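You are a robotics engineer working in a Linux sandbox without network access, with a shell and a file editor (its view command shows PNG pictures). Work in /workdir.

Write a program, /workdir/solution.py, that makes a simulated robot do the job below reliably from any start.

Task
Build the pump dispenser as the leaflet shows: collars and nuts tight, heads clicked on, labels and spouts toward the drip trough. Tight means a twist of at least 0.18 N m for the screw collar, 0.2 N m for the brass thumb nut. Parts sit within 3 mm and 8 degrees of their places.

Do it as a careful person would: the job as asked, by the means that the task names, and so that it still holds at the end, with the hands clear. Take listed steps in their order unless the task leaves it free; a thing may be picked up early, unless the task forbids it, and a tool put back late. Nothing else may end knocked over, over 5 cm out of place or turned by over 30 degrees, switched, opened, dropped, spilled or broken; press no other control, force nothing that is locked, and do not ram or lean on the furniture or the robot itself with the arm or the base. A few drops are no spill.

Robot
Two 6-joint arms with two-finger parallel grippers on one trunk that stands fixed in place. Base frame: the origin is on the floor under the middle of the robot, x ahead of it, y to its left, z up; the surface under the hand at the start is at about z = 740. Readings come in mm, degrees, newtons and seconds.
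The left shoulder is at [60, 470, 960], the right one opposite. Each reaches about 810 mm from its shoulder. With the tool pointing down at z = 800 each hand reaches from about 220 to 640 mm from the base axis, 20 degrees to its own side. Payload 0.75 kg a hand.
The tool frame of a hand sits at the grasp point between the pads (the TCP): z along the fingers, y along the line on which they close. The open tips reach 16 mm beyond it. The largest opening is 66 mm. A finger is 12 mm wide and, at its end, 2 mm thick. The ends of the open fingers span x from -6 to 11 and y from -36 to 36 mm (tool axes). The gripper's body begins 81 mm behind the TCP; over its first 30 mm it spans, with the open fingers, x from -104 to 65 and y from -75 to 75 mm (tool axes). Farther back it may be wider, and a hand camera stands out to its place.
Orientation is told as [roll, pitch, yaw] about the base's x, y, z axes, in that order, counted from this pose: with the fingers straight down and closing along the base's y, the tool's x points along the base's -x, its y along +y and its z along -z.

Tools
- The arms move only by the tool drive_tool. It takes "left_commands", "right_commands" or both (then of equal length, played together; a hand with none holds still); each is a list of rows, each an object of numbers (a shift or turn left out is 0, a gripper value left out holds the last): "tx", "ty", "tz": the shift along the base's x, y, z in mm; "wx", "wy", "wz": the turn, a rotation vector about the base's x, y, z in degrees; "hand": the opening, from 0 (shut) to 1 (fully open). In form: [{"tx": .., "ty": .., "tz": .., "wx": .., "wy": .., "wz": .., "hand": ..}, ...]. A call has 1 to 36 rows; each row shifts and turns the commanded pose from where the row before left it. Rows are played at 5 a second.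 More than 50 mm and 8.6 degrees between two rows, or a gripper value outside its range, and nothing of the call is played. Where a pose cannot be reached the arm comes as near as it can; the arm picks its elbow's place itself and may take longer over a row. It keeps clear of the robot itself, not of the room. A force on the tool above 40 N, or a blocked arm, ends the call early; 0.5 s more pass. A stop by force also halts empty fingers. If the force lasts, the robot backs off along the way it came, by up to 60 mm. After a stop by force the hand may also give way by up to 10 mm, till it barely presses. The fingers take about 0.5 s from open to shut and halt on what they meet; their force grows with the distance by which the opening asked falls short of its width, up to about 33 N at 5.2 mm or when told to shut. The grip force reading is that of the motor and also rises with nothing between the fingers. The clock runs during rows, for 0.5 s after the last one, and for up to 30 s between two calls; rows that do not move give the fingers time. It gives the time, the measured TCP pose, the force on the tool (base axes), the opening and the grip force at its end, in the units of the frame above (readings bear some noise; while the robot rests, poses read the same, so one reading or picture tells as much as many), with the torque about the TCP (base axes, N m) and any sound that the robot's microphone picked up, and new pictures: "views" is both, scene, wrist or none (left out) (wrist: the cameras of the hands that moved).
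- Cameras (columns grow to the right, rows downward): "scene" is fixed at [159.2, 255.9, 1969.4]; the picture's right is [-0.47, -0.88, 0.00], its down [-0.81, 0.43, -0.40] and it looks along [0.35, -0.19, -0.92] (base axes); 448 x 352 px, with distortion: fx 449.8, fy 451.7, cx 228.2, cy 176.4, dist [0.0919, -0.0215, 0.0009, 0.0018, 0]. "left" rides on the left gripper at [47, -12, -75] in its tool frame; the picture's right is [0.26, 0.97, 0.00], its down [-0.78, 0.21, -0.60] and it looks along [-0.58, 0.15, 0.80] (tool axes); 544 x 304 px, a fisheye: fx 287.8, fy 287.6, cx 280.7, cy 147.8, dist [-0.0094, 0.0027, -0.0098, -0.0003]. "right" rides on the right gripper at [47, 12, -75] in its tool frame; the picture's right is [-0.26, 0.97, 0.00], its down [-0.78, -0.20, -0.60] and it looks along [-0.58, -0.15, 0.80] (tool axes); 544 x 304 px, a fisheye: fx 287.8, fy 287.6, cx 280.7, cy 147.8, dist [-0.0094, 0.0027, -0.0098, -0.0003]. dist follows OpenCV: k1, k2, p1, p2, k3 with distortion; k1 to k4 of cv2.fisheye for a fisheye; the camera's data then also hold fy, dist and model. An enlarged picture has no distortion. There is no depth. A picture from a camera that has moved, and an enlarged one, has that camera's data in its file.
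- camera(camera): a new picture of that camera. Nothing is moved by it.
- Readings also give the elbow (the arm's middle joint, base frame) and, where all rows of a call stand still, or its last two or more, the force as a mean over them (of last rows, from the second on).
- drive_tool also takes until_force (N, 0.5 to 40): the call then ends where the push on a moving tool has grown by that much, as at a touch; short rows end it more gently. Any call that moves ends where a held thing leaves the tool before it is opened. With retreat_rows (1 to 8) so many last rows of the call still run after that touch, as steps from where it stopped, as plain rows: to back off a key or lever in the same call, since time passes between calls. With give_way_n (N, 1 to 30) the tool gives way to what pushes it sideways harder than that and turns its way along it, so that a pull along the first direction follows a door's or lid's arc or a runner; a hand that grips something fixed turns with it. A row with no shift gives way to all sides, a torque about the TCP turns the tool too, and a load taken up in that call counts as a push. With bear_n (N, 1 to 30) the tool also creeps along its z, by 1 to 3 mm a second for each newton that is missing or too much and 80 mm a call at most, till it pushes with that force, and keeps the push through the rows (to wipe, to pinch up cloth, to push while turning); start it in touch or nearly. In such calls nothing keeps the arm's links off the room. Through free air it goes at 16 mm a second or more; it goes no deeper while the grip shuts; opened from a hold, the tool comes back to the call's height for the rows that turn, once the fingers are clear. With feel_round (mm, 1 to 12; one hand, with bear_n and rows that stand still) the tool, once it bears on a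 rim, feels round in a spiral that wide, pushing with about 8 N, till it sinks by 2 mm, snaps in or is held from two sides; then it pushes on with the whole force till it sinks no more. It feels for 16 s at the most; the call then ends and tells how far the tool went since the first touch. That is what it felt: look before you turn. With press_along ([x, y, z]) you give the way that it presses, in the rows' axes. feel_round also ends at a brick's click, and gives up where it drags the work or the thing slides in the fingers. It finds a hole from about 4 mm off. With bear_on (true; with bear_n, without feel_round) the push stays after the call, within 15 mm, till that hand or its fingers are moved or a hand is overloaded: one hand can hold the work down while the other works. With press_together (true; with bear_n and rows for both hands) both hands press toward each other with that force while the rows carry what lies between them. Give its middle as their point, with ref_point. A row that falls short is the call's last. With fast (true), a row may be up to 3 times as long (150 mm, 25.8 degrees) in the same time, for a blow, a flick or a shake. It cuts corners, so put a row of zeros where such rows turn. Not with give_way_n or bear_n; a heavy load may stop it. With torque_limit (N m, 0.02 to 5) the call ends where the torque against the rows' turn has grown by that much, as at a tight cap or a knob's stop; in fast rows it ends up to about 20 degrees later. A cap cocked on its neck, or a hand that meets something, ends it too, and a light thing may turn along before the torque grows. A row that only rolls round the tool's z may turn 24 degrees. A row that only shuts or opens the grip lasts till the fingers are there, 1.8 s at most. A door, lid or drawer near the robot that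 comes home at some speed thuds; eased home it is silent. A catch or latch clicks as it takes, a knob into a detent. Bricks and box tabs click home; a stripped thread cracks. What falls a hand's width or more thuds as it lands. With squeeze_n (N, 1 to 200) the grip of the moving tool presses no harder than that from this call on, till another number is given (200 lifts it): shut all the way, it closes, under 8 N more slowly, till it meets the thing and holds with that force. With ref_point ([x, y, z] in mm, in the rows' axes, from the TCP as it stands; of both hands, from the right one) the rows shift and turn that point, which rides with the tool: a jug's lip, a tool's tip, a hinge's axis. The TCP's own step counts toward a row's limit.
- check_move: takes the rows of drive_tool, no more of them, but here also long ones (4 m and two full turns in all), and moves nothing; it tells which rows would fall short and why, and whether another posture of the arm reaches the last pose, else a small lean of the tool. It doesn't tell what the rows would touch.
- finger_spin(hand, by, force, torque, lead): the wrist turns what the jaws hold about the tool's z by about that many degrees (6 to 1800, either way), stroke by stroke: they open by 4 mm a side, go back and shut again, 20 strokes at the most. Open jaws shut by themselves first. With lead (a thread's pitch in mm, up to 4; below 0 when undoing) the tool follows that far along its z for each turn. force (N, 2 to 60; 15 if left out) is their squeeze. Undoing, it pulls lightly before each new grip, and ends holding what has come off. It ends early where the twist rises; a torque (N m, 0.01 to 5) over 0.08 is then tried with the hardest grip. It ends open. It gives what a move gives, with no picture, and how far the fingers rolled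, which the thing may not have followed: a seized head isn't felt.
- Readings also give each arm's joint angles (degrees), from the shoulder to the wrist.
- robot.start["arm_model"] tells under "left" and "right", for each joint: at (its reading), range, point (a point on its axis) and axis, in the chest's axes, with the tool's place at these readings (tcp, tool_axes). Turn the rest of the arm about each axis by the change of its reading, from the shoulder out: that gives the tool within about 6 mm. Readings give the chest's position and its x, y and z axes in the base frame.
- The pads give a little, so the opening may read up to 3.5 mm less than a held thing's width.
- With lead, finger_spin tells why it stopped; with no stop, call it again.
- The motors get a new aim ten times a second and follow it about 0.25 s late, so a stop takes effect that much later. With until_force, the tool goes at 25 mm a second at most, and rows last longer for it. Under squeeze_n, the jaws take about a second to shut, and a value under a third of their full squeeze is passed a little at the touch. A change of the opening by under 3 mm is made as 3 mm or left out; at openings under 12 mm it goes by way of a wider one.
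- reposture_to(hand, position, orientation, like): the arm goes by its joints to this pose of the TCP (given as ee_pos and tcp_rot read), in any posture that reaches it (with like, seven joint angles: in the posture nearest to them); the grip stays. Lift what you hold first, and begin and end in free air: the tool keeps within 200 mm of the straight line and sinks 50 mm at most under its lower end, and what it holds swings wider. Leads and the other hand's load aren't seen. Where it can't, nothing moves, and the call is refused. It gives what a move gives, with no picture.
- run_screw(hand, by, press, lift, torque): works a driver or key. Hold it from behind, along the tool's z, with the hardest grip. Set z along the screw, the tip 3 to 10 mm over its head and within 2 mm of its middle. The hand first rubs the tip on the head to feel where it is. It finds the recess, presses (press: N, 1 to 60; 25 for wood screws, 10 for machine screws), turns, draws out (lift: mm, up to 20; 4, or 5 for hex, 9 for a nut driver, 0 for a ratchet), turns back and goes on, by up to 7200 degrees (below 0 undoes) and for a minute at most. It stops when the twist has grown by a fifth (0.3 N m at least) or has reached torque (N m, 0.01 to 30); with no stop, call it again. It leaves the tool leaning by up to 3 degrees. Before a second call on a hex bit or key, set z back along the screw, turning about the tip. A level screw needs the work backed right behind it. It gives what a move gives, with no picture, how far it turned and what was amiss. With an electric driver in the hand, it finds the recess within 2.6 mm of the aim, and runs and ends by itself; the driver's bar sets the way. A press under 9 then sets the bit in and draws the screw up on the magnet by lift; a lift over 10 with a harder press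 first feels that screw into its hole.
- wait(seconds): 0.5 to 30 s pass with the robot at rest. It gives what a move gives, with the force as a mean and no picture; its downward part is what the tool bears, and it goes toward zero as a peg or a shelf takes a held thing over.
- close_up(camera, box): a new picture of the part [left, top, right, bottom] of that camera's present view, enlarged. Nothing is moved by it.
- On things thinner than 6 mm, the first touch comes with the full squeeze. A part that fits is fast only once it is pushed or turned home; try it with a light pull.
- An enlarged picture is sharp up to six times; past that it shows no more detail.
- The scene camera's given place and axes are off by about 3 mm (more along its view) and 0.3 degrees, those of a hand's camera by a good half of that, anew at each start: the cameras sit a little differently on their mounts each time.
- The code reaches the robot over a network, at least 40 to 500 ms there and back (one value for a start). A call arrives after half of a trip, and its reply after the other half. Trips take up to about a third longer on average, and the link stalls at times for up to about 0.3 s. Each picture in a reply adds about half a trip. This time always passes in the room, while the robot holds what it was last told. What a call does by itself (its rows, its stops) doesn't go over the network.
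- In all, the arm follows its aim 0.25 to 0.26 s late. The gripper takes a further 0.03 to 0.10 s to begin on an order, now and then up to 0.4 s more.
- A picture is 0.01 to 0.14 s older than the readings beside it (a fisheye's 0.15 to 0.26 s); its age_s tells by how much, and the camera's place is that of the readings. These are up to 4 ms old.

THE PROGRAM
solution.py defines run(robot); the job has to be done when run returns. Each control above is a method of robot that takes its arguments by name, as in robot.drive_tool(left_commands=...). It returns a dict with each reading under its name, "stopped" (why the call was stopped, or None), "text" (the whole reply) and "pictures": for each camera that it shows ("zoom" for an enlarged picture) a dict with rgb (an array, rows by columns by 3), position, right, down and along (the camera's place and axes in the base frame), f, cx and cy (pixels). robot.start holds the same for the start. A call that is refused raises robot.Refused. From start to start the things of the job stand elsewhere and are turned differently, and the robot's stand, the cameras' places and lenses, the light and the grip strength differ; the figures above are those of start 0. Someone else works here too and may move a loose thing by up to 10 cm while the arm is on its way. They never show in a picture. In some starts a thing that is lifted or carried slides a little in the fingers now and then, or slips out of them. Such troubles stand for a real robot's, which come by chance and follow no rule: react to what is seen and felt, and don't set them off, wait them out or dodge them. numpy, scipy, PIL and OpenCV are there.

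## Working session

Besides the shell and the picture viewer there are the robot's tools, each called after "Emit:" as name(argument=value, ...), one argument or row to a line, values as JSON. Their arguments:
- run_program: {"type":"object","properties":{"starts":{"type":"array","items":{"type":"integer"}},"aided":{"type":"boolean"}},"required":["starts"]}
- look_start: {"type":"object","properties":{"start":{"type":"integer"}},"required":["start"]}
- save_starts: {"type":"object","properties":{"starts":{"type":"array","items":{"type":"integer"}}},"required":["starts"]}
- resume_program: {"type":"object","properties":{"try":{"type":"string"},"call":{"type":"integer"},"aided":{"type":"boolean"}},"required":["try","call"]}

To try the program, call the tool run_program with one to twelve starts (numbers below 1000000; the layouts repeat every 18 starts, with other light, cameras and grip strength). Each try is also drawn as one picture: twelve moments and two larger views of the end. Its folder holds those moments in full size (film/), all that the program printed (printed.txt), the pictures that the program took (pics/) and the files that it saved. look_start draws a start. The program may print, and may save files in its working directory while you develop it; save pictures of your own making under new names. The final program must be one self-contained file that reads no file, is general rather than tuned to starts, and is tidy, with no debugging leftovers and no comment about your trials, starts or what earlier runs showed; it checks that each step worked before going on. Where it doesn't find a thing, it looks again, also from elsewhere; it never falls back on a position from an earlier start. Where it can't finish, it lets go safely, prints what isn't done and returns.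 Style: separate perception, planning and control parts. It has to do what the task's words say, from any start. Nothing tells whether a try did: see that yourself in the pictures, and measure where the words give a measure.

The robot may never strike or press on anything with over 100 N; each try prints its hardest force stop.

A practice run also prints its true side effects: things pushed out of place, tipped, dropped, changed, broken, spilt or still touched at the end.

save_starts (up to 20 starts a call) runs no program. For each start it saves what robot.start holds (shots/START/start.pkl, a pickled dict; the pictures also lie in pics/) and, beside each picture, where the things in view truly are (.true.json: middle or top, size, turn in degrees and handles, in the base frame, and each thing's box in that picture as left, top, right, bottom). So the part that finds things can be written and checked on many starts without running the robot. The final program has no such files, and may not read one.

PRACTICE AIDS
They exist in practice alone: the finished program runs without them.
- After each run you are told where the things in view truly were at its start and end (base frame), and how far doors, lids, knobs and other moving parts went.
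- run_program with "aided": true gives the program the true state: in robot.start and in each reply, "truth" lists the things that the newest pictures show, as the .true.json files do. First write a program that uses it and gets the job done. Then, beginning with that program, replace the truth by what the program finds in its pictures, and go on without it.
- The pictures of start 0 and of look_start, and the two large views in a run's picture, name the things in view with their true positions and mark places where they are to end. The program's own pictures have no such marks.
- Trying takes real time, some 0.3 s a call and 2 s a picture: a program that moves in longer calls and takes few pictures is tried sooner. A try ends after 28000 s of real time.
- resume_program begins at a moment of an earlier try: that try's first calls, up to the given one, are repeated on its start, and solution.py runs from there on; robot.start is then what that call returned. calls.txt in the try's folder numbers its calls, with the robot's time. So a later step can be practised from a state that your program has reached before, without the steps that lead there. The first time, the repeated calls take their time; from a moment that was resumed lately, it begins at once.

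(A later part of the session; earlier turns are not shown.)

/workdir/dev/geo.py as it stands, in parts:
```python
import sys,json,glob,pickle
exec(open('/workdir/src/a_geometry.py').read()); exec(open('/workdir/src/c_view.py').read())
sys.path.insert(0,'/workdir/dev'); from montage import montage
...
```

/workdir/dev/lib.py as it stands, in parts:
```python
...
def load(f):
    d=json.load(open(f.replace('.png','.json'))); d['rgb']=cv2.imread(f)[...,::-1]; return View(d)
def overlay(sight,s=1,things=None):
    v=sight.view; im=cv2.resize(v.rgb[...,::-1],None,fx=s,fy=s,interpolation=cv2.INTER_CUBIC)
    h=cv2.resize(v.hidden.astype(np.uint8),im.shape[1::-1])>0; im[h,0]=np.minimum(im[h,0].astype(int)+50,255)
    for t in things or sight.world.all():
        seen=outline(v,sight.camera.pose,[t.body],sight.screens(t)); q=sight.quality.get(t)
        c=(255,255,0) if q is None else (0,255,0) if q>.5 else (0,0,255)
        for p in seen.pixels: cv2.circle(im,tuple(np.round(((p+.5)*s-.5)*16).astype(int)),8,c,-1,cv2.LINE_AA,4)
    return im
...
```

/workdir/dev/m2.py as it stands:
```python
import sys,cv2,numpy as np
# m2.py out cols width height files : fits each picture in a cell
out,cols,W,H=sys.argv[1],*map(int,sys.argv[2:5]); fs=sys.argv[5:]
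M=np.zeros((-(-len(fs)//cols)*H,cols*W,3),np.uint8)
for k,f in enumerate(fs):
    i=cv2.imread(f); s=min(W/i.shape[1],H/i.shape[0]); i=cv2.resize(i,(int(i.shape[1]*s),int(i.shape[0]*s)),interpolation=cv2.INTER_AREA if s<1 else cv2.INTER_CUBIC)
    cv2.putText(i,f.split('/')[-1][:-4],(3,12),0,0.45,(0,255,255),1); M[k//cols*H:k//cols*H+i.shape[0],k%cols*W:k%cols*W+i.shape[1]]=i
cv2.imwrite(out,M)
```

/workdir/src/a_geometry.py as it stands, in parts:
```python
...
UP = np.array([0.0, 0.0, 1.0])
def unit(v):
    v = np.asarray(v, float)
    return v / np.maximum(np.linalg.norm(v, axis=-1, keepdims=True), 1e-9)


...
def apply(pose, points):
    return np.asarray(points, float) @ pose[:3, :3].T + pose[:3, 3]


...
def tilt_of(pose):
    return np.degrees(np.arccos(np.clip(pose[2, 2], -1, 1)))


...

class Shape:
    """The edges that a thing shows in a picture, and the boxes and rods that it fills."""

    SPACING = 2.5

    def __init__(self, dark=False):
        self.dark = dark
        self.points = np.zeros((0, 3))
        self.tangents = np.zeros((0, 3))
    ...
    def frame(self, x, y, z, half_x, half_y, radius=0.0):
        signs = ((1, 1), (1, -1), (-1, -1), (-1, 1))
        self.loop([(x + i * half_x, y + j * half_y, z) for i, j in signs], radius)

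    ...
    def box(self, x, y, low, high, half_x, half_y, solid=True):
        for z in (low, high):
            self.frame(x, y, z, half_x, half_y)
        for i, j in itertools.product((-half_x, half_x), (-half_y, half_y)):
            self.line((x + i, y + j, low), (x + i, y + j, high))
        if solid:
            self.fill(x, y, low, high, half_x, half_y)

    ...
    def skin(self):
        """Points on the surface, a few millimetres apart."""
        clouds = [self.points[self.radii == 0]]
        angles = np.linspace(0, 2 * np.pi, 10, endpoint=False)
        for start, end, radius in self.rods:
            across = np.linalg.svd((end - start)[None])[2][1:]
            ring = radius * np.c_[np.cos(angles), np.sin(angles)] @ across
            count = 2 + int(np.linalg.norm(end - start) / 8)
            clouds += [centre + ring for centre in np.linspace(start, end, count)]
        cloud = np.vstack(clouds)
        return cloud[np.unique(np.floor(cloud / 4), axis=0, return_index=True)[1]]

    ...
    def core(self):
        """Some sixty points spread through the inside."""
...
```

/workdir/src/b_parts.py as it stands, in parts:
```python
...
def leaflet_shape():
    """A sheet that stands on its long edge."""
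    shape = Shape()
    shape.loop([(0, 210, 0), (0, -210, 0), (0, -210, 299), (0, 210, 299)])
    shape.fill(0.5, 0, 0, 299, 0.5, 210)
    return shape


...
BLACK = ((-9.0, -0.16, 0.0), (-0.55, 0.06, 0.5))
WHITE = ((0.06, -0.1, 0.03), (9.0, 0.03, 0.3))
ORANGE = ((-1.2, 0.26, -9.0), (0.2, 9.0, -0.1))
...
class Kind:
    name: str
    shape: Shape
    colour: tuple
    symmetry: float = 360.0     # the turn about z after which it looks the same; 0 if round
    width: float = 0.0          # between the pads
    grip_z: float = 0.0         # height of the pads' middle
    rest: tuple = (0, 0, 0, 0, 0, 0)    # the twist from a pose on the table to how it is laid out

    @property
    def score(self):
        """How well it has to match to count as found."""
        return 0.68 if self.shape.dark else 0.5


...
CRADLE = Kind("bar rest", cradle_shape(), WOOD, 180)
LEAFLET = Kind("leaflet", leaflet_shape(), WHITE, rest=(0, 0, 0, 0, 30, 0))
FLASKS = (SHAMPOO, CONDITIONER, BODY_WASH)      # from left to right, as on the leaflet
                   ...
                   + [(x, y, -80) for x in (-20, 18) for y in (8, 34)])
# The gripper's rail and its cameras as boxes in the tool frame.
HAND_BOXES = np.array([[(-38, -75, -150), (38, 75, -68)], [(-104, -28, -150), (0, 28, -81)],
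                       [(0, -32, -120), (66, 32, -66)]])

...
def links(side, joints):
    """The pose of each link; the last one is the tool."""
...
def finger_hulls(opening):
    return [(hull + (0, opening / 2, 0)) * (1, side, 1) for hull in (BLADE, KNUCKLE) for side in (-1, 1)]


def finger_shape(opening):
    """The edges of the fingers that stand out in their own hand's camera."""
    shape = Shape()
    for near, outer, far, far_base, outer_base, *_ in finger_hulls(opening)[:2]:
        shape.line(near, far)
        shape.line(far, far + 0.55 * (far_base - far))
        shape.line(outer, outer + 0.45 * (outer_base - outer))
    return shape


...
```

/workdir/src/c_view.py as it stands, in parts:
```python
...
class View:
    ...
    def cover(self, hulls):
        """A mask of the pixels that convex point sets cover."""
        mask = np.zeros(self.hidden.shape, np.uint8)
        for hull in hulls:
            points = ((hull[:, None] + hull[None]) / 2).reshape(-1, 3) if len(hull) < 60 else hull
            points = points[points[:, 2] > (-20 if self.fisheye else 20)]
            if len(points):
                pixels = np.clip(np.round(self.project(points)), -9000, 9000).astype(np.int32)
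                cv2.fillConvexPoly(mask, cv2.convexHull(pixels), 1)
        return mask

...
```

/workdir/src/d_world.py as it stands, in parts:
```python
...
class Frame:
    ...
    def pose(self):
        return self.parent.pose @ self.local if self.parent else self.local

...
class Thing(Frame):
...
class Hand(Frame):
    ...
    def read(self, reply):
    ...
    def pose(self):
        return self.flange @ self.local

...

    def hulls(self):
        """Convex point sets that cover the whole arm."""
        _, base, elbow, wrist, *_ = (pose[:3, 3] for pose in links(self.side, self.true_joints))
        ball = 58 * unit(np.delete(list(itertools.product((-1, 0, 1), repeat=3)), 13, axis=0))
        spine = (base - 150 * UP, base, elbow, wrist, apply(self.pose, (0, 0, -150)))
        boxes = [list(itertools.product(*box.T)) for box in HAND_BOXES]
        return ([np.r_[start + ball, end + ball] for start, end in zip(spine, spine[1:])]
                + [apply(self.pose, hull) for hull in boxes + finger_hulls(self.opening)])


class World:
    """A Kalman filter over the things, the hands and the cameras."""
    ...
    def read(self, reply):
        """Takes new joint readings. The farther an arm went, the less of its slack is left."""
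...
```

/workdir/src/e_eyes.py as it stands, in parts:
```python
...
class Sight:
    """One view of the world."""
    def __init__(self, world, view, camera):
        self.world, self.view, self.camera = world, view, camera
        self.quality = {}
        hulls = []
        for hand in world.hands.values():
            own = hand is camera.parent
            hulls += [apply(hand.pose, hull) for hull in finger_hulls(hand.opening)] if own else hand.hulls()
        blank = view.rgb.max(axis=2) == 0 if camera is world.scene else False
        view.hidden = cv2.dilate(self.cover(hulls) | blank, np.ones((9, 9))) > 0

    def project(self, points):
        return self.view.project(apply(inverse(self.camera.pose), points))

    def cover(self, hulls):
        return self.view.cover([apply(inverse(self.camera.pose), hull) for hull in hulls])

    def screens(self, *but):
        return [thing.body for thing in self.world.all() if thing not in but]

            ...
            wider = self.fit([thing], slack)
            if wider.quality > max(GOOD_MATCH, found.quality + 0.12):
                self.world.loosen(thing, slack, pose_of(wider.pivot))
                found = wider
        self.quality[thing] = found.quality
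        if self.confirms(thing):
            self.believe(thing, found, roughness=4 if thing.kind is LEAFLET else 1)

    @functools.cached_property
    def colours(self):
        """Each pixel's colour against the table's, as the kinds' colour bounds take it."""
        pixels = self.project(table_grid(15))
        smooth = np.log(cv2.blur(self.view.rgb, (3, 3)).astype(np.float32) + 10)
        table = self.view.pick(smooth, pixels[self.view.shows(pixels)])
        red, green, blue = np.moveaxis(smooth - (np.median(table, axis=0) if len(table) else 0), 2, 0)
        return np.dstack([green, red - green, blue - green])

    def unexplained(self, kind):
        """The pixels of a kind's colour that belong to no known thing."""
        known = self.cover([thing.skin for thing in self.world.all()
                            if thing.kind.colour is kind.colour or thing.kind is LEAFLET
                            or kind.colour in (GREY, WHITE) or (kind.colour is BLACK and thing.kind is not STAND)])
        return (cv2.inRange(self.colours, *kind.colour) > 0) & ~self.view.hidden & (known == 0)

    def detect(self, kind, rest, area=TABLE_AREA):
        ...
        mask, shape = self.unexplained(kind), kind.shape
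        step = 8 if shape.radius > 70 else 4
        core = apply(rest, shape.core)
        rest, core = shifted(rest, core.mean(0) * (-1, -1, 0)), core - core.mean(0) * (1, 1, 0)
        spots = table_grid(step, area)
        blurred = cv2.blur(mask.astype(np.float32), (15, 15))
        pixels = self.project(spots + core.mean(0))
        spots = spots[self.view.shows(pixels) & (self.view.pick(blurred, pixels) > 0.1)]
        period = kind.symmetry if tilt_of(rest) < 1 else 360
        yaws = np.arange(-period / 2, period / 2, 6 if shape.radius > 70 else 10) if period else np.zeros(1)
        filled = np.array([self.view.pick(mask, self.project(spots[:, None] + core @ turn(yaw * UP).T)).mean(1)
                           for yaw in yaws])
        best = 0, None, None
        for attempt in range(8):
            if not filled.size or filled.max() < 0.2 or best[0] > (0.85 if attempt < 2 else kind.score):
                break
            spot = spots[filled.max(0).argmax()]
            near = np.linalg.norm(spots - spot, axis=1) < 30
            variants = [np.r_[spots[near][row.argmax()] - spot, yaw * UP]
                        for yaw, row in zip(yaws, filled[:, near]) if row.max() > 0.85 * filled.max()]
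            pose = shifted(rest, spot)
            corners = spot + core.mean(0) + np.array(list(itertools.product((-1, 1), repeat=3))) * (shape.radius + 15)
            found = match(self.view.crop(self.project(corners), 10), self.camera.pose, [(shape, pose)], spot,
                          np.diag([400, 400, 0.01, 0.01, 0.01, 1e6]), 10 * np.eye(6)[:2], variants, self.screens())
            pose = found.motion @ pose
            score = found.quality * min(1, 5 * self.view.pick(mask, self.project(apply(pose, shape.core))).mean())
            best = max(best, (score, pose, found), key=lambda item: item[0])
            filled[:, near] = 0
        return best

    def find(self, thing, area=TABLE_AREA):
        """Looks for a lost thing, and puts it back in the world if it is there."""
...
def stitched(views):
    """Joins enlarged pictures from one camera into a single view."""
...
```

View /workdir/view/a.png

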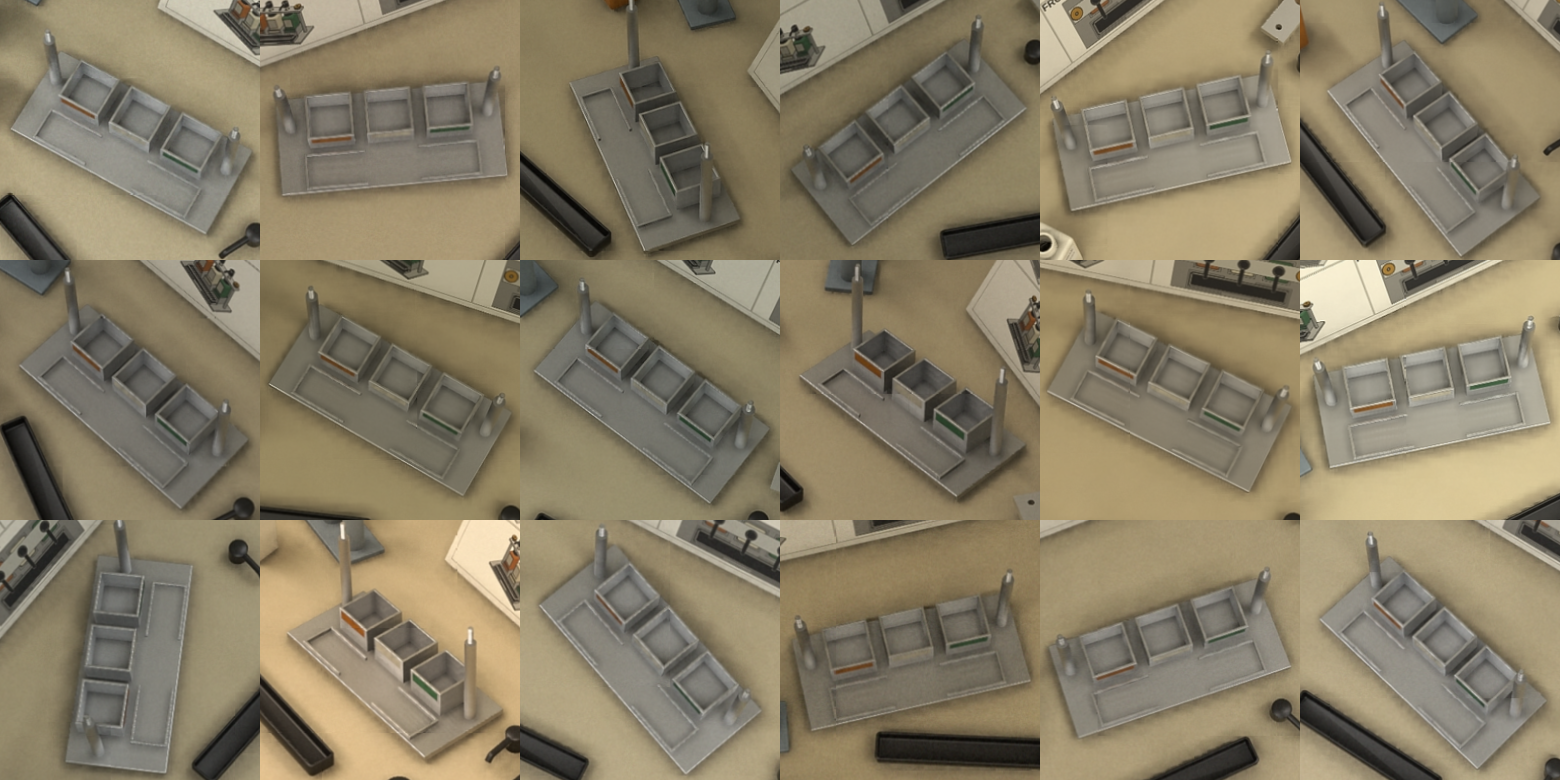

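```bash
cd /workdir && python - <<'E'
import re
def sub(f,a,b,n=1):
    s=open(f).read(); assert a in s,(f,a); open(f,'w').write(s.replace(a,b) if n==0 else s.replace(a,b,n))
sub('src/b_parts.py','LEAFLET = Kind("leaflet", leaflet_shape(), WHITE, rest=','LEAFLET = Kind("leaflet", leaflet_shape(), WHITE, 60, rest=')
sub('src/b_parts.py','symmetry: float = 360.0     # the turn about z after which it looks the same; 0 if round','span: float = 360.0         # the range of turns about z that are told apart; 0 if round')
sub('src/e_eyes.py','period = kind.symmetry if tilt_of(rest) < 1 else 360','period = kind.span if tilt_of(rest) < 45 else 360')
sub('src/a_geometry.py','''        cloud = np.vstack(clouds)
''','''        for low, high in np.array(self.boxes):
            grid = np.array(list(itertools.product(*map(np.linspace, low, high, 2 + (high - low).astype(int) // 14))))
            clouds.append(grid[np.any((grid == low) | (grid == high), axis=1)])
        cloud = np.vstack(clouds)
''')
sub('src/b_parts.py','''# The gripper's rail and its cameras as boxes in the tool frame.
HAND_BOXES = np.array([[(-38, -75, -150), (38, 75, -68)], [(-104, -28, -150), (0, 28, -81)],
                       [(0, -32, -120), (66, 32, -66)]])''','''# The gripper's rail, its two cameras and the wrist as boxes in the tool frame.
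HAND_BOXES = np.array([[(-38, -75, -150), (38, 75, -68)], [(-104, -28, -150), (0, 28, -81)],
                       [(0, -32, -120), (66, 32, -66)], [(-40, -45, -245), (40, 45, -150)]])''')
sub('src/d_world.py','''    def hulls(self):
        """Convex point sets that cover the whole arm."""
        _, base, elbow, wrist, *_ = (pose[:3, 3] for pose in links(self.side, self.true_joints))
        ball = 58 * unit(np.delete(list(itertools.product((-1, 0, 1), repeat=3)), 13, axis=0))
        spine = (base - 150 * UP, base, elbow, wrist, apply(self.pose, (0, 0, -150)))
        boxes = [list(itertools.product(*box.T)) for box in HAND_BOXES]
        return ([np.r_[start + ball, end + ball] for start, end in zip(spine, spine[1:])]
                + [apply(self.pose, hull) for hull in boxes + finger_hulls(self.opening)])

''','')
sub('src/b_parts.py','''def finger_shape(opening):''','''def hand_hulls(opening):
    return [np.array(list(itertools.product(*box.T))) for box in HAND_BOXES] + finger_hulls(opening)


def arm_hulls(side, joints, opening):
    """Convex point sets that cover the whole arm."""
    *poses, tool = links(side, joints)
    base, elbow, wrist = (pose[:3, 3] for pose in poses[1:4])
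    ball = 58 * unit(np.delete(list(itertools.product((-1, 0, 1), repeat=3)), 13, axis=0))
    spine = (base - 150 * UP, base, elbow, wrist)
    return ([np.r_[start + ball, end + ball] for start, end in zip(spine, spine[1:])]
            + [apply(tool, hull) for hull in hand_hulls(opening)])


def finger_shape(opening):''')
sub('src/e_eyes.py','''            own = hand is camera.parent
            hulls += [apply(hand.pose, hull) for hull in finger_hulls(hand.opening)] if own else hand.hulls()
''','''            if hand is camera.parent:
                hulls += [apply(hand.pose, hull) for hull in finger_hulls(hand.opening)]
            else:
                hulls += arm_hulls(hand.side, hand.true_joints, hand.opening)
''')
E
cat > dev/ed.py <<'E'
def sub(f,a,b):
    f='/workdir/src/'+f if '/' not in f else f
    import glob; f=glob.glob(f+'*')[0]
    s=open(f).read(); assert s.count(a)==1,(f,s.count(a),a); open(f,'w').write(s.replace(a,b))
def between(f,a,b,new):
    import glob; f=glob.glob('/workdir/src/'+f+'*')[0]
    s=open(f).read(); assert s.count(a)==1,(f,s.count(a),a); i=s.index(a); j=s.index(b,i+1) if b else len(s); open(f,'w').write(s[:i]+new+s[j:])
E
(python dev/t5.py 18 19 20 21 22 23 24 25 26 > /tmp/a & python dev/t5.py 27 28 29 30 31 32 33 34 35 > /tmp/b; wait; cat /tmp/a /tmp/b | sed 's/ 0\./ ./g'); cat runs/008_start18/solution.py | sed -n '/^def run/,$p'
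```

```text
def run(robot):
    x=X(robot)
    rows={}
    for h in('left','right'):
        q0=q6(robot.start[h+'_joint angles']); q1=np.array([-75,-10,105,0,85,0.]); rows[h]=[]
        qm=q1.copy(); qm[0]=q0[0]; qm[5]=q0[5]
        for q in list(np.linspace(q0,qm,9)[1:])+list(np.linspace(qm,q1,25)[1:]):
            rows[h]+=x.rows(h,*fk(h,q),step=50,ang=8.6)
    n=max(map(len,rows.values()))
    for h in rows: rows[h]+=[{'tx':0.}]*(n-len(rows[h]))
    r=x.call('drive_tool',left_commands=rows['left'],right_commands=rows['right'],views='scene')
    p=r['pictures']['scene']; R=np.array([p['right'],p['down'],p['along']])
    for cx in(370,670):
        for cy in(-370,-110,150,410):
            c=R@(np.array([cx,cy,770])-p['position']); u=c[:2]/c[2]; u=u*(1+p['dist'][0]*(u@u))*p['f']+[p['cx'],p['cy']]; s=p['f']*200/c[2]
            b=np.clip(np.r_[u-[s*1.27,s],u+[s*1.27,s]],0,[448,352,448,352]).round().astype(int).tolist()
            try: x.call('close_up',camera='scene',box=b)
            except robot.Refused as e: print(b,e)
    x.save()Traceback (most recent call last):
  File "/workdir/dev/t5.py", line 12, in <module>
    P=min(c,key=lambda P:np.linalg.norm(P[:3,3]-t.position)); d=np.linalg.norm(P[:3,3]-t.position); a=wrap(yaw_of(P)-yaw_of(t.pose),90 if k in FLASKS else k.symmetry or 1)
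                                                                                                                                                           ^^^^^^^^^^
AttributeError: 'Kind' object has no attribute 'symmetry'
Traceback (most recent call last):
  File "/workdir/dev/t5.py", line 12, in <module>
    P=min(c,key=lambda P:np.linalg.norm(P[:3,3]-t.position)); d=np.linalg.norm(P[:3,3]-t.position); a=wrap(yaw_of(P)-yaw_of(t.pose),90 if k in FLASKS else k.symmetry or 1)
                                                                                                                                                           ^^^^^^^^^^
AttributeError: 'Kind' object has no attribute 'symmetry'
```

```bash
cd /workdir && sed -i 's/k.symmetry/k.span/' dev/t5.py && export OMP_NUM_THREADS=1 OPENBLAS_NUM_THREADS=1; (python dev/t5.py 18 19 20 21 22 23 24 25 26 > /tmp/a & python dev/t5.py 27 28 29 30 31 32 33 34 35 > /tmp/b; wait; cat /tmp/a /tmp/b | sed 's/ 0\./ ./g')
```

```text
18 3.3s  leaf .82 [737. -82.] 2 stan .62 flas .75 flas .81 rack .73 bar .76 flas .79 trou .89 head .95 head .95 head .95 coll .94 coll .93 coll .92 nut .81 nut .75
19 4.6s  leaf .57 [821. -94.] -0 stan .72 flas .85 flas .83 rack .60 bar .82 flas .36 MISSING trou .94 head .96 head .94 head .94 coll .94 coll .94 coll .93 nut .68 nut .66
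20 3.4s  leaf .86 [712. -11.] 13 stan .55 flas .76 flas .77 rack .67 bar .89 flas .68 trou .82 head .95 head .95 head .95 coll .94 coll .91 coll .94 nut .71 nut .70
21 2.6s  leaf .72 [720.  64.] -9 stan .70 flas .85 flas .82 rack .61 bar .73 flas .90 trou .90 head .95 head .94 head .92 coll .93 coll .92 coll .93 nut .68 nut .66
22 2.4s  leaf .95 [736.  57.] -5 stan .65 flas .81 flas .79 rack .64 bar .81 flas .79 trou .85 head .95 head .94 head .94 coll .93 coll .93 coll .94 nut .73 nut .68
23 3.0s  leaf .78 [721.  92.] 1 stan .56 flas .76 flas .71 rack .69 bar .81 flas .79 trou .82 head .93 head .95 head .95 coll .92 coll .93 coll .92 nut .89 nut .82
24 3.2s  leaf .74 [730.  13.] 8 stan .66 flas .78 flas .75 rack .73 bar .74 flas .78 trou .91 head .95 head .95 head .93 coll .92 coll .91 coll .91 nut .85 nut .80
25 3.0s  leaf .70 [ 745. -160.] -3 stan .68 flas .83 flas .83 rack .65 bar .75 flas .82 trou .95 head .95 head .93 head .93 coll .94 coll .91 coll .93 nut .74 nut .62
26 2.8s  leaf .74 [765.  21.] 5 stan .69 flas .86 flas .85 rack .66 bar .76 flas .76 trou .93 head .96 head .95 head .94 coll .94 coll .94 coll .91 nut .88 nut .76
27 4.1s  leaf .78 [728.  69.] 5 stan .69 flas .73 flas .75 rack .66 bar .75 flas .37 MISSING trou .81 head .91 head .93 head .93 coll .87 coll .88 coll .88 nut .72 nut .67
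28 2.5s  leaf .76 [733. 142.] 1 stan .69 flas .90 flas .82 rack .66 bar .74 flas .81 trou .88 head .94 head .93 head .95 coll .94 coll .94 coll .94 nut .75 nut .70
29 2.7s  leaf .93 [726. 103.] -1 stan .66 flas .91 flas .85 rack .68 bar .93 flas .85 trou .91 head .95 head .96 head .95 coll .94 coll .94 coll .94 nut .70 nut .55
30 2.6s  leaf .95 [731.  92.] -7 stan .62 flas .86 flas .89 rack .57 bar .77 flas .84 trou .79 head .94 head .91 head .90 coll .93 coll .91 coll .93 nut .75 nut .65
31 3.7s  leaf .79 [724. -67.] -5 stan .68 flas .78 flas .54 rack .69 bar .91 flas .61 trou .83 head .91 head .93 head .48 MISSING coll .86 coll .49 MISSING coll .49 MISSING nut .68 nut .00 MISSING
32 4.0s  leaf .73 [747. 186.] -5 stan .67 flas .81 flas .80 rack .67 bar .80 flas .77 trou .77 head .95 head .95 head .29 MISSING coll .92 coll .93 coll .96 nut .73 nut .71
33 4.6s  leaf .56 [832. 119.] -2 stan .66 flas .84 flas .80 rack .69 bar .75 flas .43 MISSING trou .70 head .92 head .93 head .92 coll .90 coll .92 coll .93 nut .65 nut .63
34 2.9s  leaf .80 [733.  31.] 0 stan .62 flas .80 flas .82 rack .73 bar .72 flas .82 trou .83 head .94 head .93 head .94 coll .90 coll .94 coll .89 nut .74 nut .55
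35 3.0s  leaf .76 [710. 125.] 7 stan .69 flas .79 flas .79 rack .72 bar .75 flas .81 trou .90 head .95 head .95 head .96 coll .94 coll .93 coll .93 nut .82 nut .79
```

```bash
cd /workdir && python dev/m2.py view/a.png 2 700 560 view/p19.png view/p27.png view/p32.png view/p33.png
```

```text
(no output)
```

View /workdir/view/a.png

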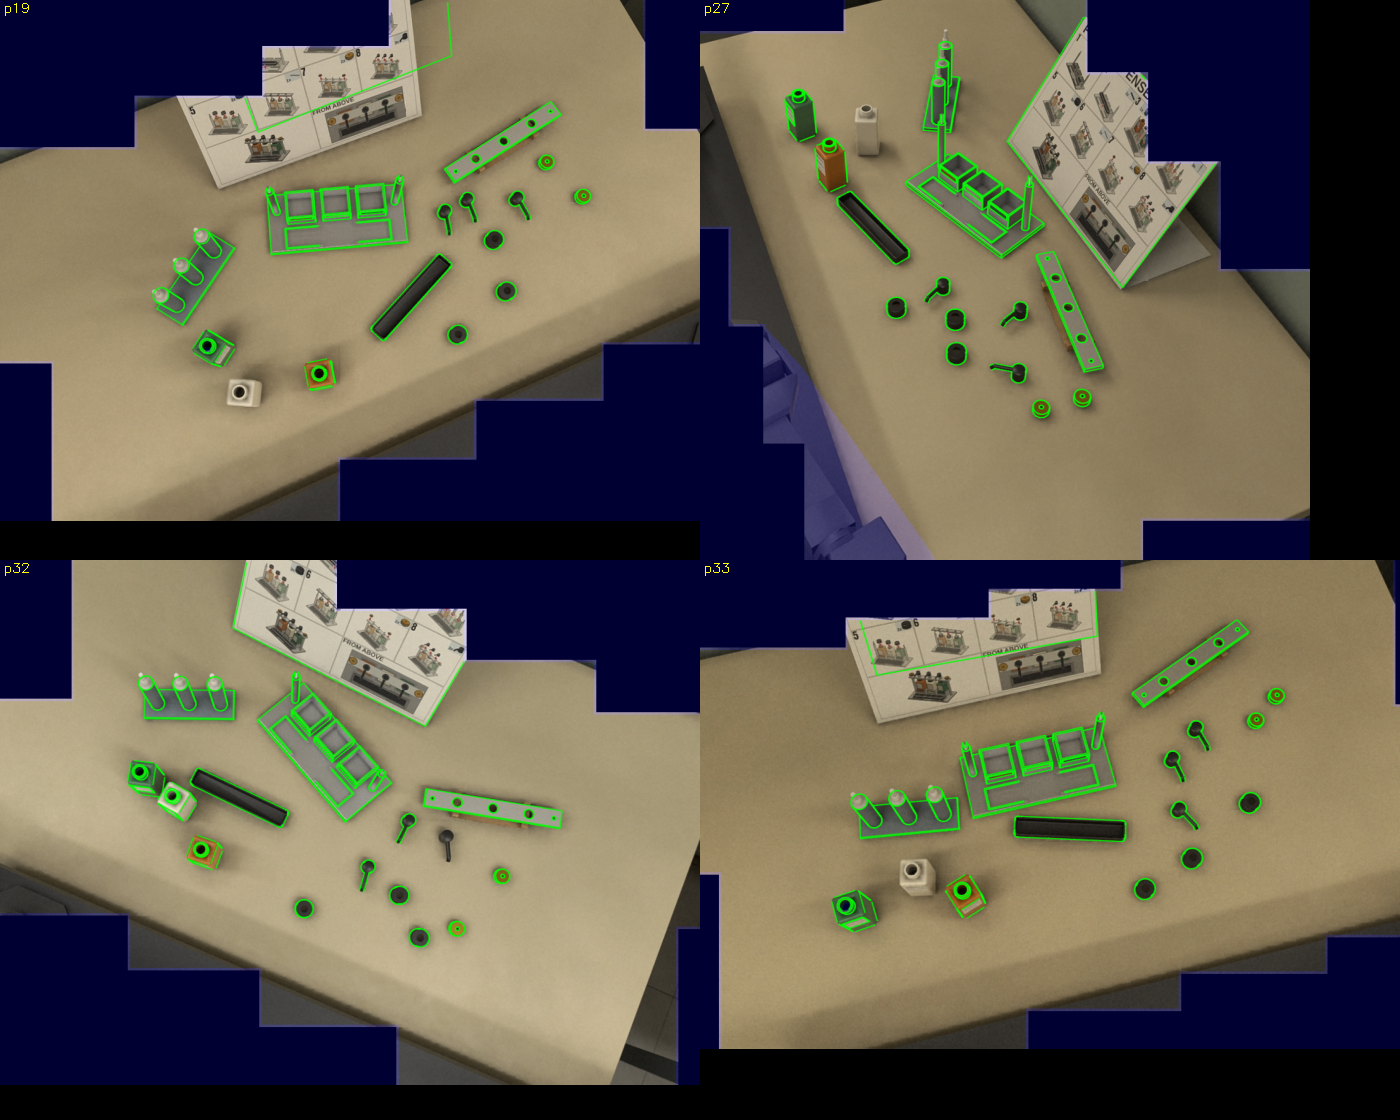

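```bash
cd /workdir && python - <<'E'
import sys; sys.path.insert(0,'dev')
from ed import *
sub('b_','WHITE = ((0.06, -0.1, 0.03), (9.0, 0.03, 0.3))','WHITE = ((-0.12, -0.1, 0.045), (9.0, 0.03, 0.3))')
sub('a_','''    @functools.cached_property
    def middle(self):''','''    @functools.cached_property
    def hulls(self):
        """Convex point sets that cover it."""
        return ([corners_of(box) for box in self.boxes]
                + [np.vstack(hoops(start, end, radius, 2)) for start, end, radius in self.rods])

    @functools.cached_property
    def middle(self):''')
between('a_','''        angles = np.linspace(0, 2 * np.pi, 10, endpoint=False)
''','        for low, high in np.array','''        for start, end, radius in self.rods:
            clouds += hoops(start, end, radius, 2 + int(np.linalg.norm(end - start) / 8))
''')
sub('a_','class Shape:','''def corners_of(box):
    return np.array(list(itertools.product(*np.transpose(box))), float)


def hoops(start, end, radius, count):
    """Rings of points along a rod."""
    angles = np.linspace(0, 2 * np.pi, 10, endpoint=False)
    ring = radius * np.c_[np.cos(angles), np.sin(angles)] @ np.linalg.svd((end - start)[None])[2][1:]
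    return [centre + ring for centre in np.linspace(start, end, count)]


class Shape:''')
sub('b_','[np.array(list(itertools.product(*box.T))) for box in HAND_BOXES]','[corners_of(box) for box in HAND_BOXES]')
between('e_','        known = self.cover([thing.skin','        return (cv2.inRange','''        known = self.cover([apply(thing.pose, hull) for thing in self.world.all() for hull in thing.kind.shape.hulls])
        known = cv2.dilate(known, np.ones((7, 7)))
''')
sub('e_','corners = spot + core.mean(0) + np.array(list(itertools.product((-1, 1), repeat=3))) * (shape.radius + 15)','corners = spot + core.mean(0) + corners_of([-np.ones(3), np.ones(3)]) * (shape.radius + 15)')
sub('c_','if len(hull) < 60 else hull','if self.fisheye else hull')
E
export OMP_NUM_THREADS=1 OPENBLAS_NUM_THREADS=1; (python dev/t5.py 18 19 20 21 22 23 24 25 26 > /tmp/a & python dev/t5.py 27 28 29 30 31 32 33 34 35 > /tmp/b; wait; cat /tmp/a /tmp/b | sed 's/ 0\./ ./g' | sed 's/ head .9.//g; s/ coll .9.//g')
```

```text
18 3.2s  leaf .80 [738. -82.] 2 stan .62 flas .75 flas .81 rack .73 bar .76 flas .79 trou .89 nut .81 nut .75
19 4.3s  leaf .66 [823. -12.] -5 stan .72 flas .85 flas .83 rack .60 bar .82 flas .40 MISSING trou .94 nut .68 nut .66
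20 2.8s  leaf .86 [712. -11.] 13 stan .55 flas .76 flas .77 rack .67 bar .89 flas .68 trou .82 nut .71 nut .70
21 2.6s  leaf .72 [720.  64.] -9 stan .70 flas .85 flas .82 rack .61 bar .73 flas .90 trou .90 nut .68 nut .66
22 2.8s  leaf .95 [736.  57.] -5 stan .65 flas .81 flas .79 rack .64 bar .81 flas .79 trou .85 nut .73 nut .68
23 3.3s  leaf .80 [719.  92.] 1 stan .56 flas .76 flas .71 rack .69 bar .81 flas .79 trou .82 nut .89 nut .82
24 3.2s  leaf .76 [728.  13.] 8 stan .66 flas .78 flas .75 rack .73 bar .74 flas .78 trou .91 nut .85 nut .80
25 3.0s  leaf .74 [ 742. -159.] -2 stan .68 flas .83 flas .83 rack .65 bar .75 flas .82 trou .95 nut .74 nut .62
26 2.8s  leaf .74 [765.  21.] 5 stan .69 flas .86 flas .85 rack .66 bar .76 flas .76 trou .93 nut .88 nut .76
27 3.3s  leaf .78 [728.  69.] 5 stan .69 flas .73 flas .75 rack .66 bar .75 flas .61 OFF 9 -5 trou .81 coll .87 coll .88 coll .88 nut .72 nut .67
28 2.6s  leaf .76 [733. 141.] 1 stan .69 flas .90 flas .82 rack .66 bar .74 flas .81 trou .88 nut .75 nut .70
29 2.4s  leaf .93 [726. 103.] -1 stan .66 flas .91 flas .85 rack .68 bar .93 flas .85 trou .91 nut .70 nut .55
30 2.8s  leaf .95 [731.  92.] -7 stan .62 flas .86 flas .89 rack .57 bar .77 flas .84 trou .79 nut .75 nut .65
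31 4.2s  leaf .80 [724. -67.] -5 stan .68 flas .78 flas .66 rack .68 bar .91 flas .76 trou .83 coll .86 coll .49 MISSING coll .49 MISSING nut .68 nut .00 MISSING
32 4.3s  leaf .72 [749. 185.] -5 stan .67 flas .81 flas .80 rack .67 bar .80 flas .77 trou .77 head .29 MISSING nut .73 nut .71
33 5.0s  leaf .58 [851. 150.] 1 stan .66 flas .84 flas .80 rack .69 bar .75 flas .46 MISSING trou .70 nut .65 nut .63
34 3.1s  leaf .60 [742.  18.] 3 stan .62 flas .80 flas .82 rack .73 bar .72 flas .82 trou .83 coll .89 nut .74 nut .55
35 3.2s  leaf .74 [711. 125.] 7 stan .69 flas .79 flas .79 rack .72 bar .75 flas .81 trou .90 nut .82 nut .79
```

```bash
cd /workdir && cat > dev/t7.py <<'E'
exec(open('/workdir/dev/lib.py').read())
for n,(s,k) in enumerate([(19,LEAFLET),(33,LEAFLET),(27,CONDITIONER),(32,HEAD)]):
    w=World(pickle.load(open(f'shots/{s%18}/start.pkl','rb'))); w.read(pickle.load(open(f'keep/s{s}/log.pkl','rb'))[0][3])
    v=stitched([load(f) for f in sorted(glob.glob(f'keep/s{s}/*zoom.png'))]) if k is not LEAFLET else load(f'keep/s{s}/001_scene.png'); w.scene.local=v.pose
    sight=Sight(w,v,w.scene); im=v.rgb[...,::-1].copy(); im[sight.unexplained(k)]=(0,0,255); cv2.imwrite(f'view/m{n}.png',im)
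E
python dev/t7.py; python dev/m2.py view/a.png 2 600 480 view/m[0-3].png
```

```text
(no output)
```

View /workdir/view/a.png

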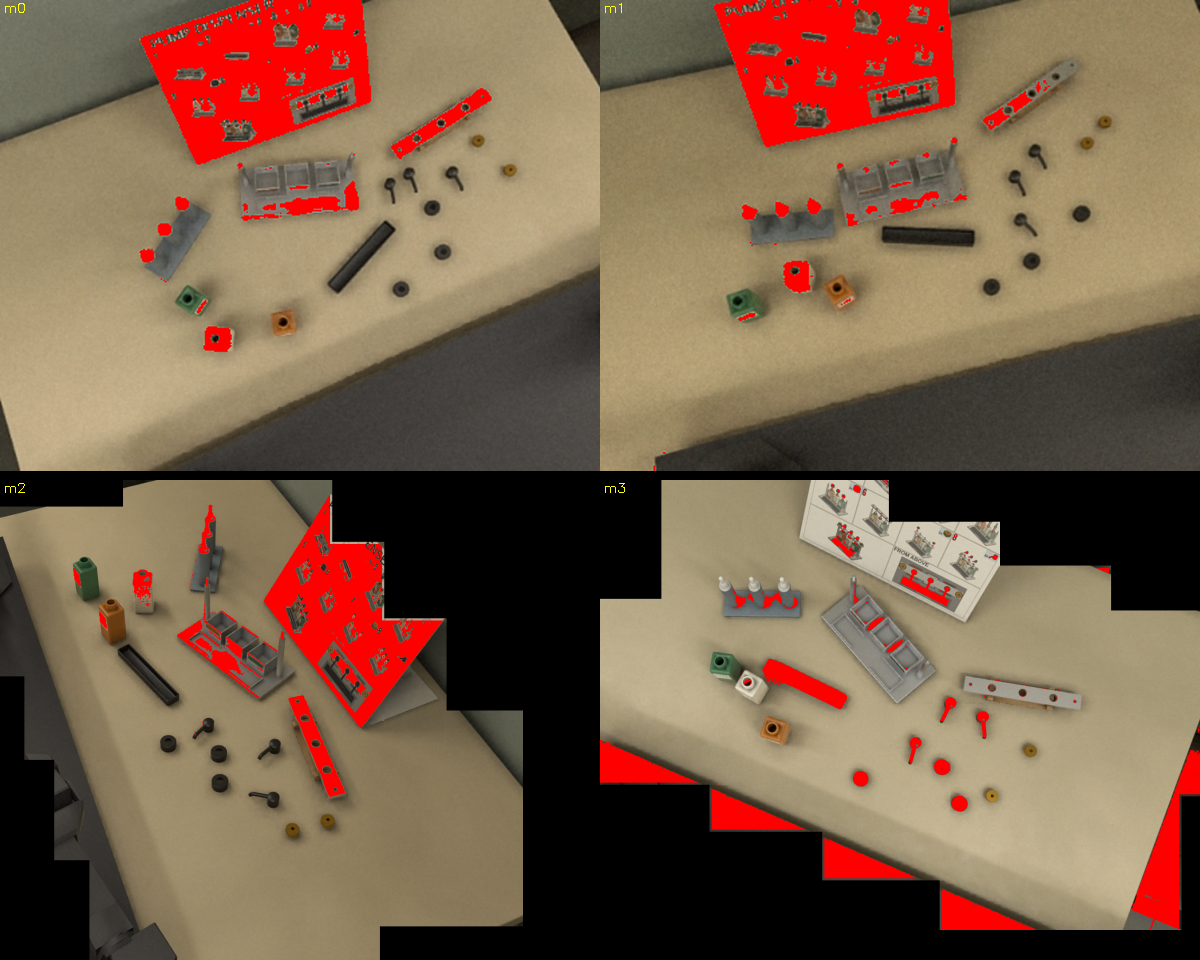

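```bash
cd /workdir && python - <<'E'
import sys; sys.path.insert(0,'dev')
from ed import *
between('e_','    def unexplained','        step = 8 if','''    def unexplained(self, kind, near):
        """The patches of a kind's colour that belong to no known thing and are not far too large."""
        known = self.cover([apply(thing.pose, hull) for thing in self.world.all() for hull in thing.kind.shape.hulls])
        mask = cv2.inRange(self.colours, *kind.colour)
        mask[self.view.hidden | (cv2.dilate(known, np.ones((7, 7))) > 0)] = 0
        radius = self.pixel_size(kind, near)
        _, patches, sizes, _ = cv2.connectedComponentsWithStats(mask)
        mask[sizes[patches, cv2.CC_STAT_AREA] > 12 * radius ** 2] = 0
        return cv2.morphologyEx(mask, cv2.MORPH_CLOSE, np.ones((1 + 2 * int(radius / 10),) * 2)) > 0

    def detect(self, kind, rest, area=TABLE_AREA):
        """The best (score, pose, match) of a thing that rests in the given way in an area."""
        mask, shape = self.unexplained(kind, (*np.mean(area, 0), TABLE_Z)), kind.shape
''')
between('e_','    def is_landmark','    def follow','''    def pixel_size(self, kind, position):
        return kind.shape.radius * self.view.focal[0] / np.linalg.norm(position - self.camera.position)

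    def is_landmark(self, thing):
        return self.pixel_size(thing.kind, thing.position) > 14 and thing.kind is not CRADLE

''')
E
export OMP_NUM_THREADS=1 OPENBLAS_NUM_THREADS=1; (python dev/t5.py 18 19 20 21 22 23 24 25 26 > /tmp/a & python dev/t5.py 27 28 29 30 31 32 33 34 35 > /tmp/b; wait; cat /tmp/a /tmp/b | sed 's/ 0\./ ./g' | sed 's/ head .9.//g; s/ coll .[89].//g; s/ stan .*bar ...//; s/ nut .[5-9].//g')
```

```text
18 3.5s  leaf .81 [737. -82.] 2 flas .78 trou .89
19 4.9s  leaf .54 [814.  -8.] -5 flas .35 MISSING trou .94
20 3.3s  leaf .86 [712. -11.] 13 flas .68 trou .82
21 3.0s  leaf .72 [720.  64.] -9 flas .90 trou .90
22 3.1s  leaf .95 [736.  57.] -5 flas .79 trou .85
23 3.3s  leaf .80 [719.  92.] 1 flas .79 trou .82
24 2.8s  leaf .76 [728.  13.] 8 flas .78 trou .91
25 2.6s  leaf .74 [ 742. -159.] -2 flas .82 trou .95
26 2.9s  leaf .74 [766.  21.] 5 flas .77 trou .93
27 3.5s  leaf .79 [727.  67.] 6 flas .64 OFF 9 -5 trou .81
28 2.8s  leaf .76 [733. 142.] 1 flas .81 trou .88
29 2.8s  leaf .93 [726. 103.] -1 flas .85 trou .91
30 2.9s  leaf .95 [731.  92.] -7 flas .85 trou .79
31 3.7s  leaf .70 [698. -77.] -7 flas .74 trou .83 coll .00 MISSING coll .00 MISSING nut .00 MISSING
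32 3.4s  leaf .73 [747. 186.] -5 flas .77 trou .77
33 4.8s  leaf .55 [832. 119.] -2 flas .78 trou .70
34 4.5s  leaf .63 [823.  -6.] 2 flas .82 trou .83
35 3.4s  leaf .75 [711. 125.] 7 flas .81 trou .90
```

```bash
cd /workdir && cat > dev/t7.py <<'E'
exec(open('/workdir/dev/lib.py').read())
for n,s in enumerate([19,33,34,31,21,25]):
    w=World(pickle.load(open(f'shots/{s%18}/start.pkl','rb'))); w.read(pickle.load(open(f'keep/s{s}/log.pkl','rb'))[0][3])
    v=load(f'keep/s{s}/001_scene.png'); w.scene.local=v.pose
    sight=Sight(w,v,w.scene); t=Thing(w,LEAFLET,None,np.eye(4),np.ones(6)); t.lost=True; sight.find(t,TABLE_AREA+[(300,0),(150,0)])
    im=overlay(sight)
    for p in sight.project(apply(t.pose,LEAFLET.shape.core)): cv2.circle(im,tuple(p.astype(int)),1,(0,0,255))
    cv2.imwrite(f'view/m{n}.png',im)
E
python dev/t7.py; python dev/m2.py view/a.png 3 448 352 view/m[0-5].png
```

```text
(no output)
```

View /workdir/view/a.png

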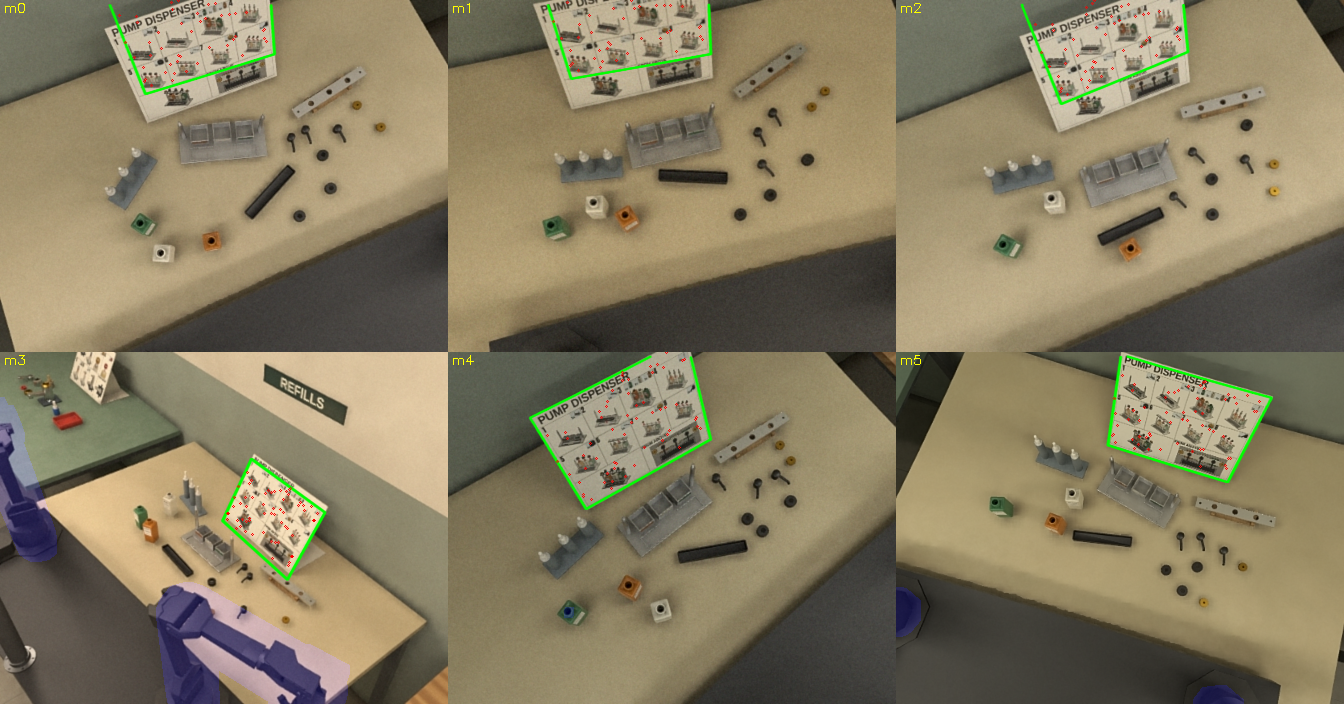

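```bash
cd /workdir && python - <<'E'
import sys; sys.path.insert(0,'dev')
from ed import *
sub('e_','''        return cv2.morphologyEx(mask, cv2.MORPH_CLOSE, np.ones((1 + 2 * int(radius / 10),) * 2)) > 0
''','''        mask = cv2.morphologyEx(mask, cv2.MORPH_CLOSE, np.ones((1 + 2 * int(radius / 10),) * 2))
        return np.pad(mask[1:-1, 1:-1], 1) > 0
''')
sub('e_','10 * np.eye(6)[:2], variants, self.screens())','max(10, shape.radius / 8) * np.eye(6)[:2],\n                          variants, self.screens())')
E
export OMP_NUM_THREADS=1 OPENBLAS_NUM_THREADS=1; (python dev/t5.py 18 19 20 21 22 23 24 25 26 > /tmp/a & python dev/t5.py 27 28 29 30 31 32 33 34 35 > /tmp/b; wait; cat /tmp/a /tmp/b | sed 's/ 0\./ ./g' | sed 's/ head .9.//g; s/ coll .[89].//g; s/ stan .*bar ...//; s/ nut .[5-9].//g'); python - <<'E'
import pickle
L=pickle.load(open('/workdir/runs/010_start9/log.pkl','rb'))
for i in (18,21,24):
    n,name,k,r,t=L[i]; print(name,{a:b for a,b in k.items() if 'comm' not in a},list(r.keys())); print(r['text'][:300]); print(r['stopped'])
E
```

```text
18 3.3s  leaf .80 [737. -82.] 2 flas .78 trou .89
19 2.7s  leaf .82 [733.  19.] -2 flas .85 trou .94
20 3.0s  leaf .86 [712. -11.] 13 flas .68 trou .82
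21 2.5s  leaf .72 [720.  64.] -9 flas .90 trou .90
22 2.7s  leaf .95 [736.  57.] -5 flas .79 trou .85
23 3.3s  leaf .77 [721.  92.] 1 flas .79 trou .82
24 3.3s  leaf .76 [727.  13.] 7 flas .78 trou .91
25 2.9s  leaf .74 [ 742. -159.] -2 flas .82 trou .95
26 2.9s  leaf .74 [766.  21.] 5 flas .77 trou .93
27 3.5s  leaf .79 [727.  67.] 6 flas .64 OFF 9 -5 trou .81
28 2.8s  leaf .76 [733. 142.] 1 flas .81 trou .88
29 2.7s  leaf .93 [726. 103.] -1 flas .85 trou .91
30 2.6s  leaf .95 [731.  92.] -7 flas .85 trou .79
31 3.0s  leaf .80 [724. -67.] -5 flas .74 trou .83 coll .00 MISSING coll .00 MISSING nut .00 MISSING
32 3.3s  leaf .73 [747. 186.] -5 flas .77 trou .77
33 3.0s  leaf .93 [744. 134.] 0 flas .78 trou .70
34 3.1s  leaf .81 [735.  33.] -0 flas .82 trou .83
35 3.3s  leaf .76 [710. 125.] 7 flas .81 trou .90
drive_tool {} ['stopped', 'text', 'time', 'left_ee_pos', 'left_tcp_rot', 'left_ft_force', 'left_torque', 'left_width', 'left_gripper_force', 'left_joint angles', 'left_elbow', 'right_ee_pos', 'right_tcp_rot', 'right_ft_force', 'right_torque', 'right_width', 'right_gripper_force', 'right_joint angles', 'right_elbow', "left joints allow a turn about the tool's z of", 'chest position', 'chest axes', 'stops so far', 'truth', 'pictures']
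time: 36.8
left_ee_pos: [347.7, 8.0, 871.8]
left_tcp_rot: [0.6, 2.4, -50.0]
left_ft_force: [-0.2, 0.2, -4.1]
left_torque: [0.01, -0.01, 0.02]
left_width: 0.0
left_gripper_force: 0.0
left_joint angles: [58.2, 46.2, 0.0, 54.0, -0.3, 82.3, 8.2]
left_elbow: [196.0, 251.0, 1125.0]
right_ee_pos: [299.0, -
None
finger_spin {'hand': 'left', 'by': 60} ['stopped', 'text', 'time', 'left_ee_pos', 'left_tcp_rot', 'left_ft_force', 'left_mean force', 'left_torque', 'left_width', 'left_gripper_force', 'left_joint angles', 'left_elbow', 'right_ee_pos', 'right_tcp_rot', 'right_ft_force', 'right_mean force', 'right_torque', 'right_width', 'right_gripper_force', 'right_joint angles', 'right_elbow', 'chest position', 'chest axes', 'stops so far', 'fingers rolled', 'strokes', 'truth', 'pictures']
time: 43.5
left_ee_pos: [343.2, -0.9, 876.5]
left_tcp_rot: [0.5, 2.3, -50.2]
left_ft_force: [-0.6, -0.4, -3.1]
left_mean force: [-0.53, 0.14, -2.82]
left_torque: [0.01, 0.05, 0.08]
left_width: 0.0
left_gripper_force: 0.1
left_joint angles: [59.0, 47.3, 0.0, 51.0, -0.2, 84.1, 8.8]
left_elbow: [194.1,
the jaws are shut, and hold nothing
reposture_to {'hand': 'left', 'position': [350, 20, 880], 'orientation': [0, 0, -50]} ['stopped', 'text', 'time', 'left_ee_pos', 'left_tcp_rot', 'left_ft_force', 'left_torque', 'left_width', 'left_gripper_force', 'left_joint angles', 'left_elbow', 'right_ee_pos', 'right_tcp_rot', 'right_ft_force', 'right_torque', 'right_width', 'right_gripper_force', 'right_joint angles', 'right_elbow', 'chest position', 'chest axes', 'stops so far', 'truth', 'pictures']
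time: 49.1
left_ee_pos: [346.8, 22.5, 859.9]
left_tcp_rot: [0.2, 2.1, -49.9]
left_ft_force: [5.8, -12.0, -0.6]
left_torque: [0.09, -0.01, 0.05]
left_width: 0.0
left_gripper_force: 0.1
left_joint angles: [57.3, 43.3, 0.0, 61.7, 0.1, 77.1, 7.3]
left_elbow: [194.1, 260.1, 1136.9]
right_ee_pos: [299.0, 
None
```

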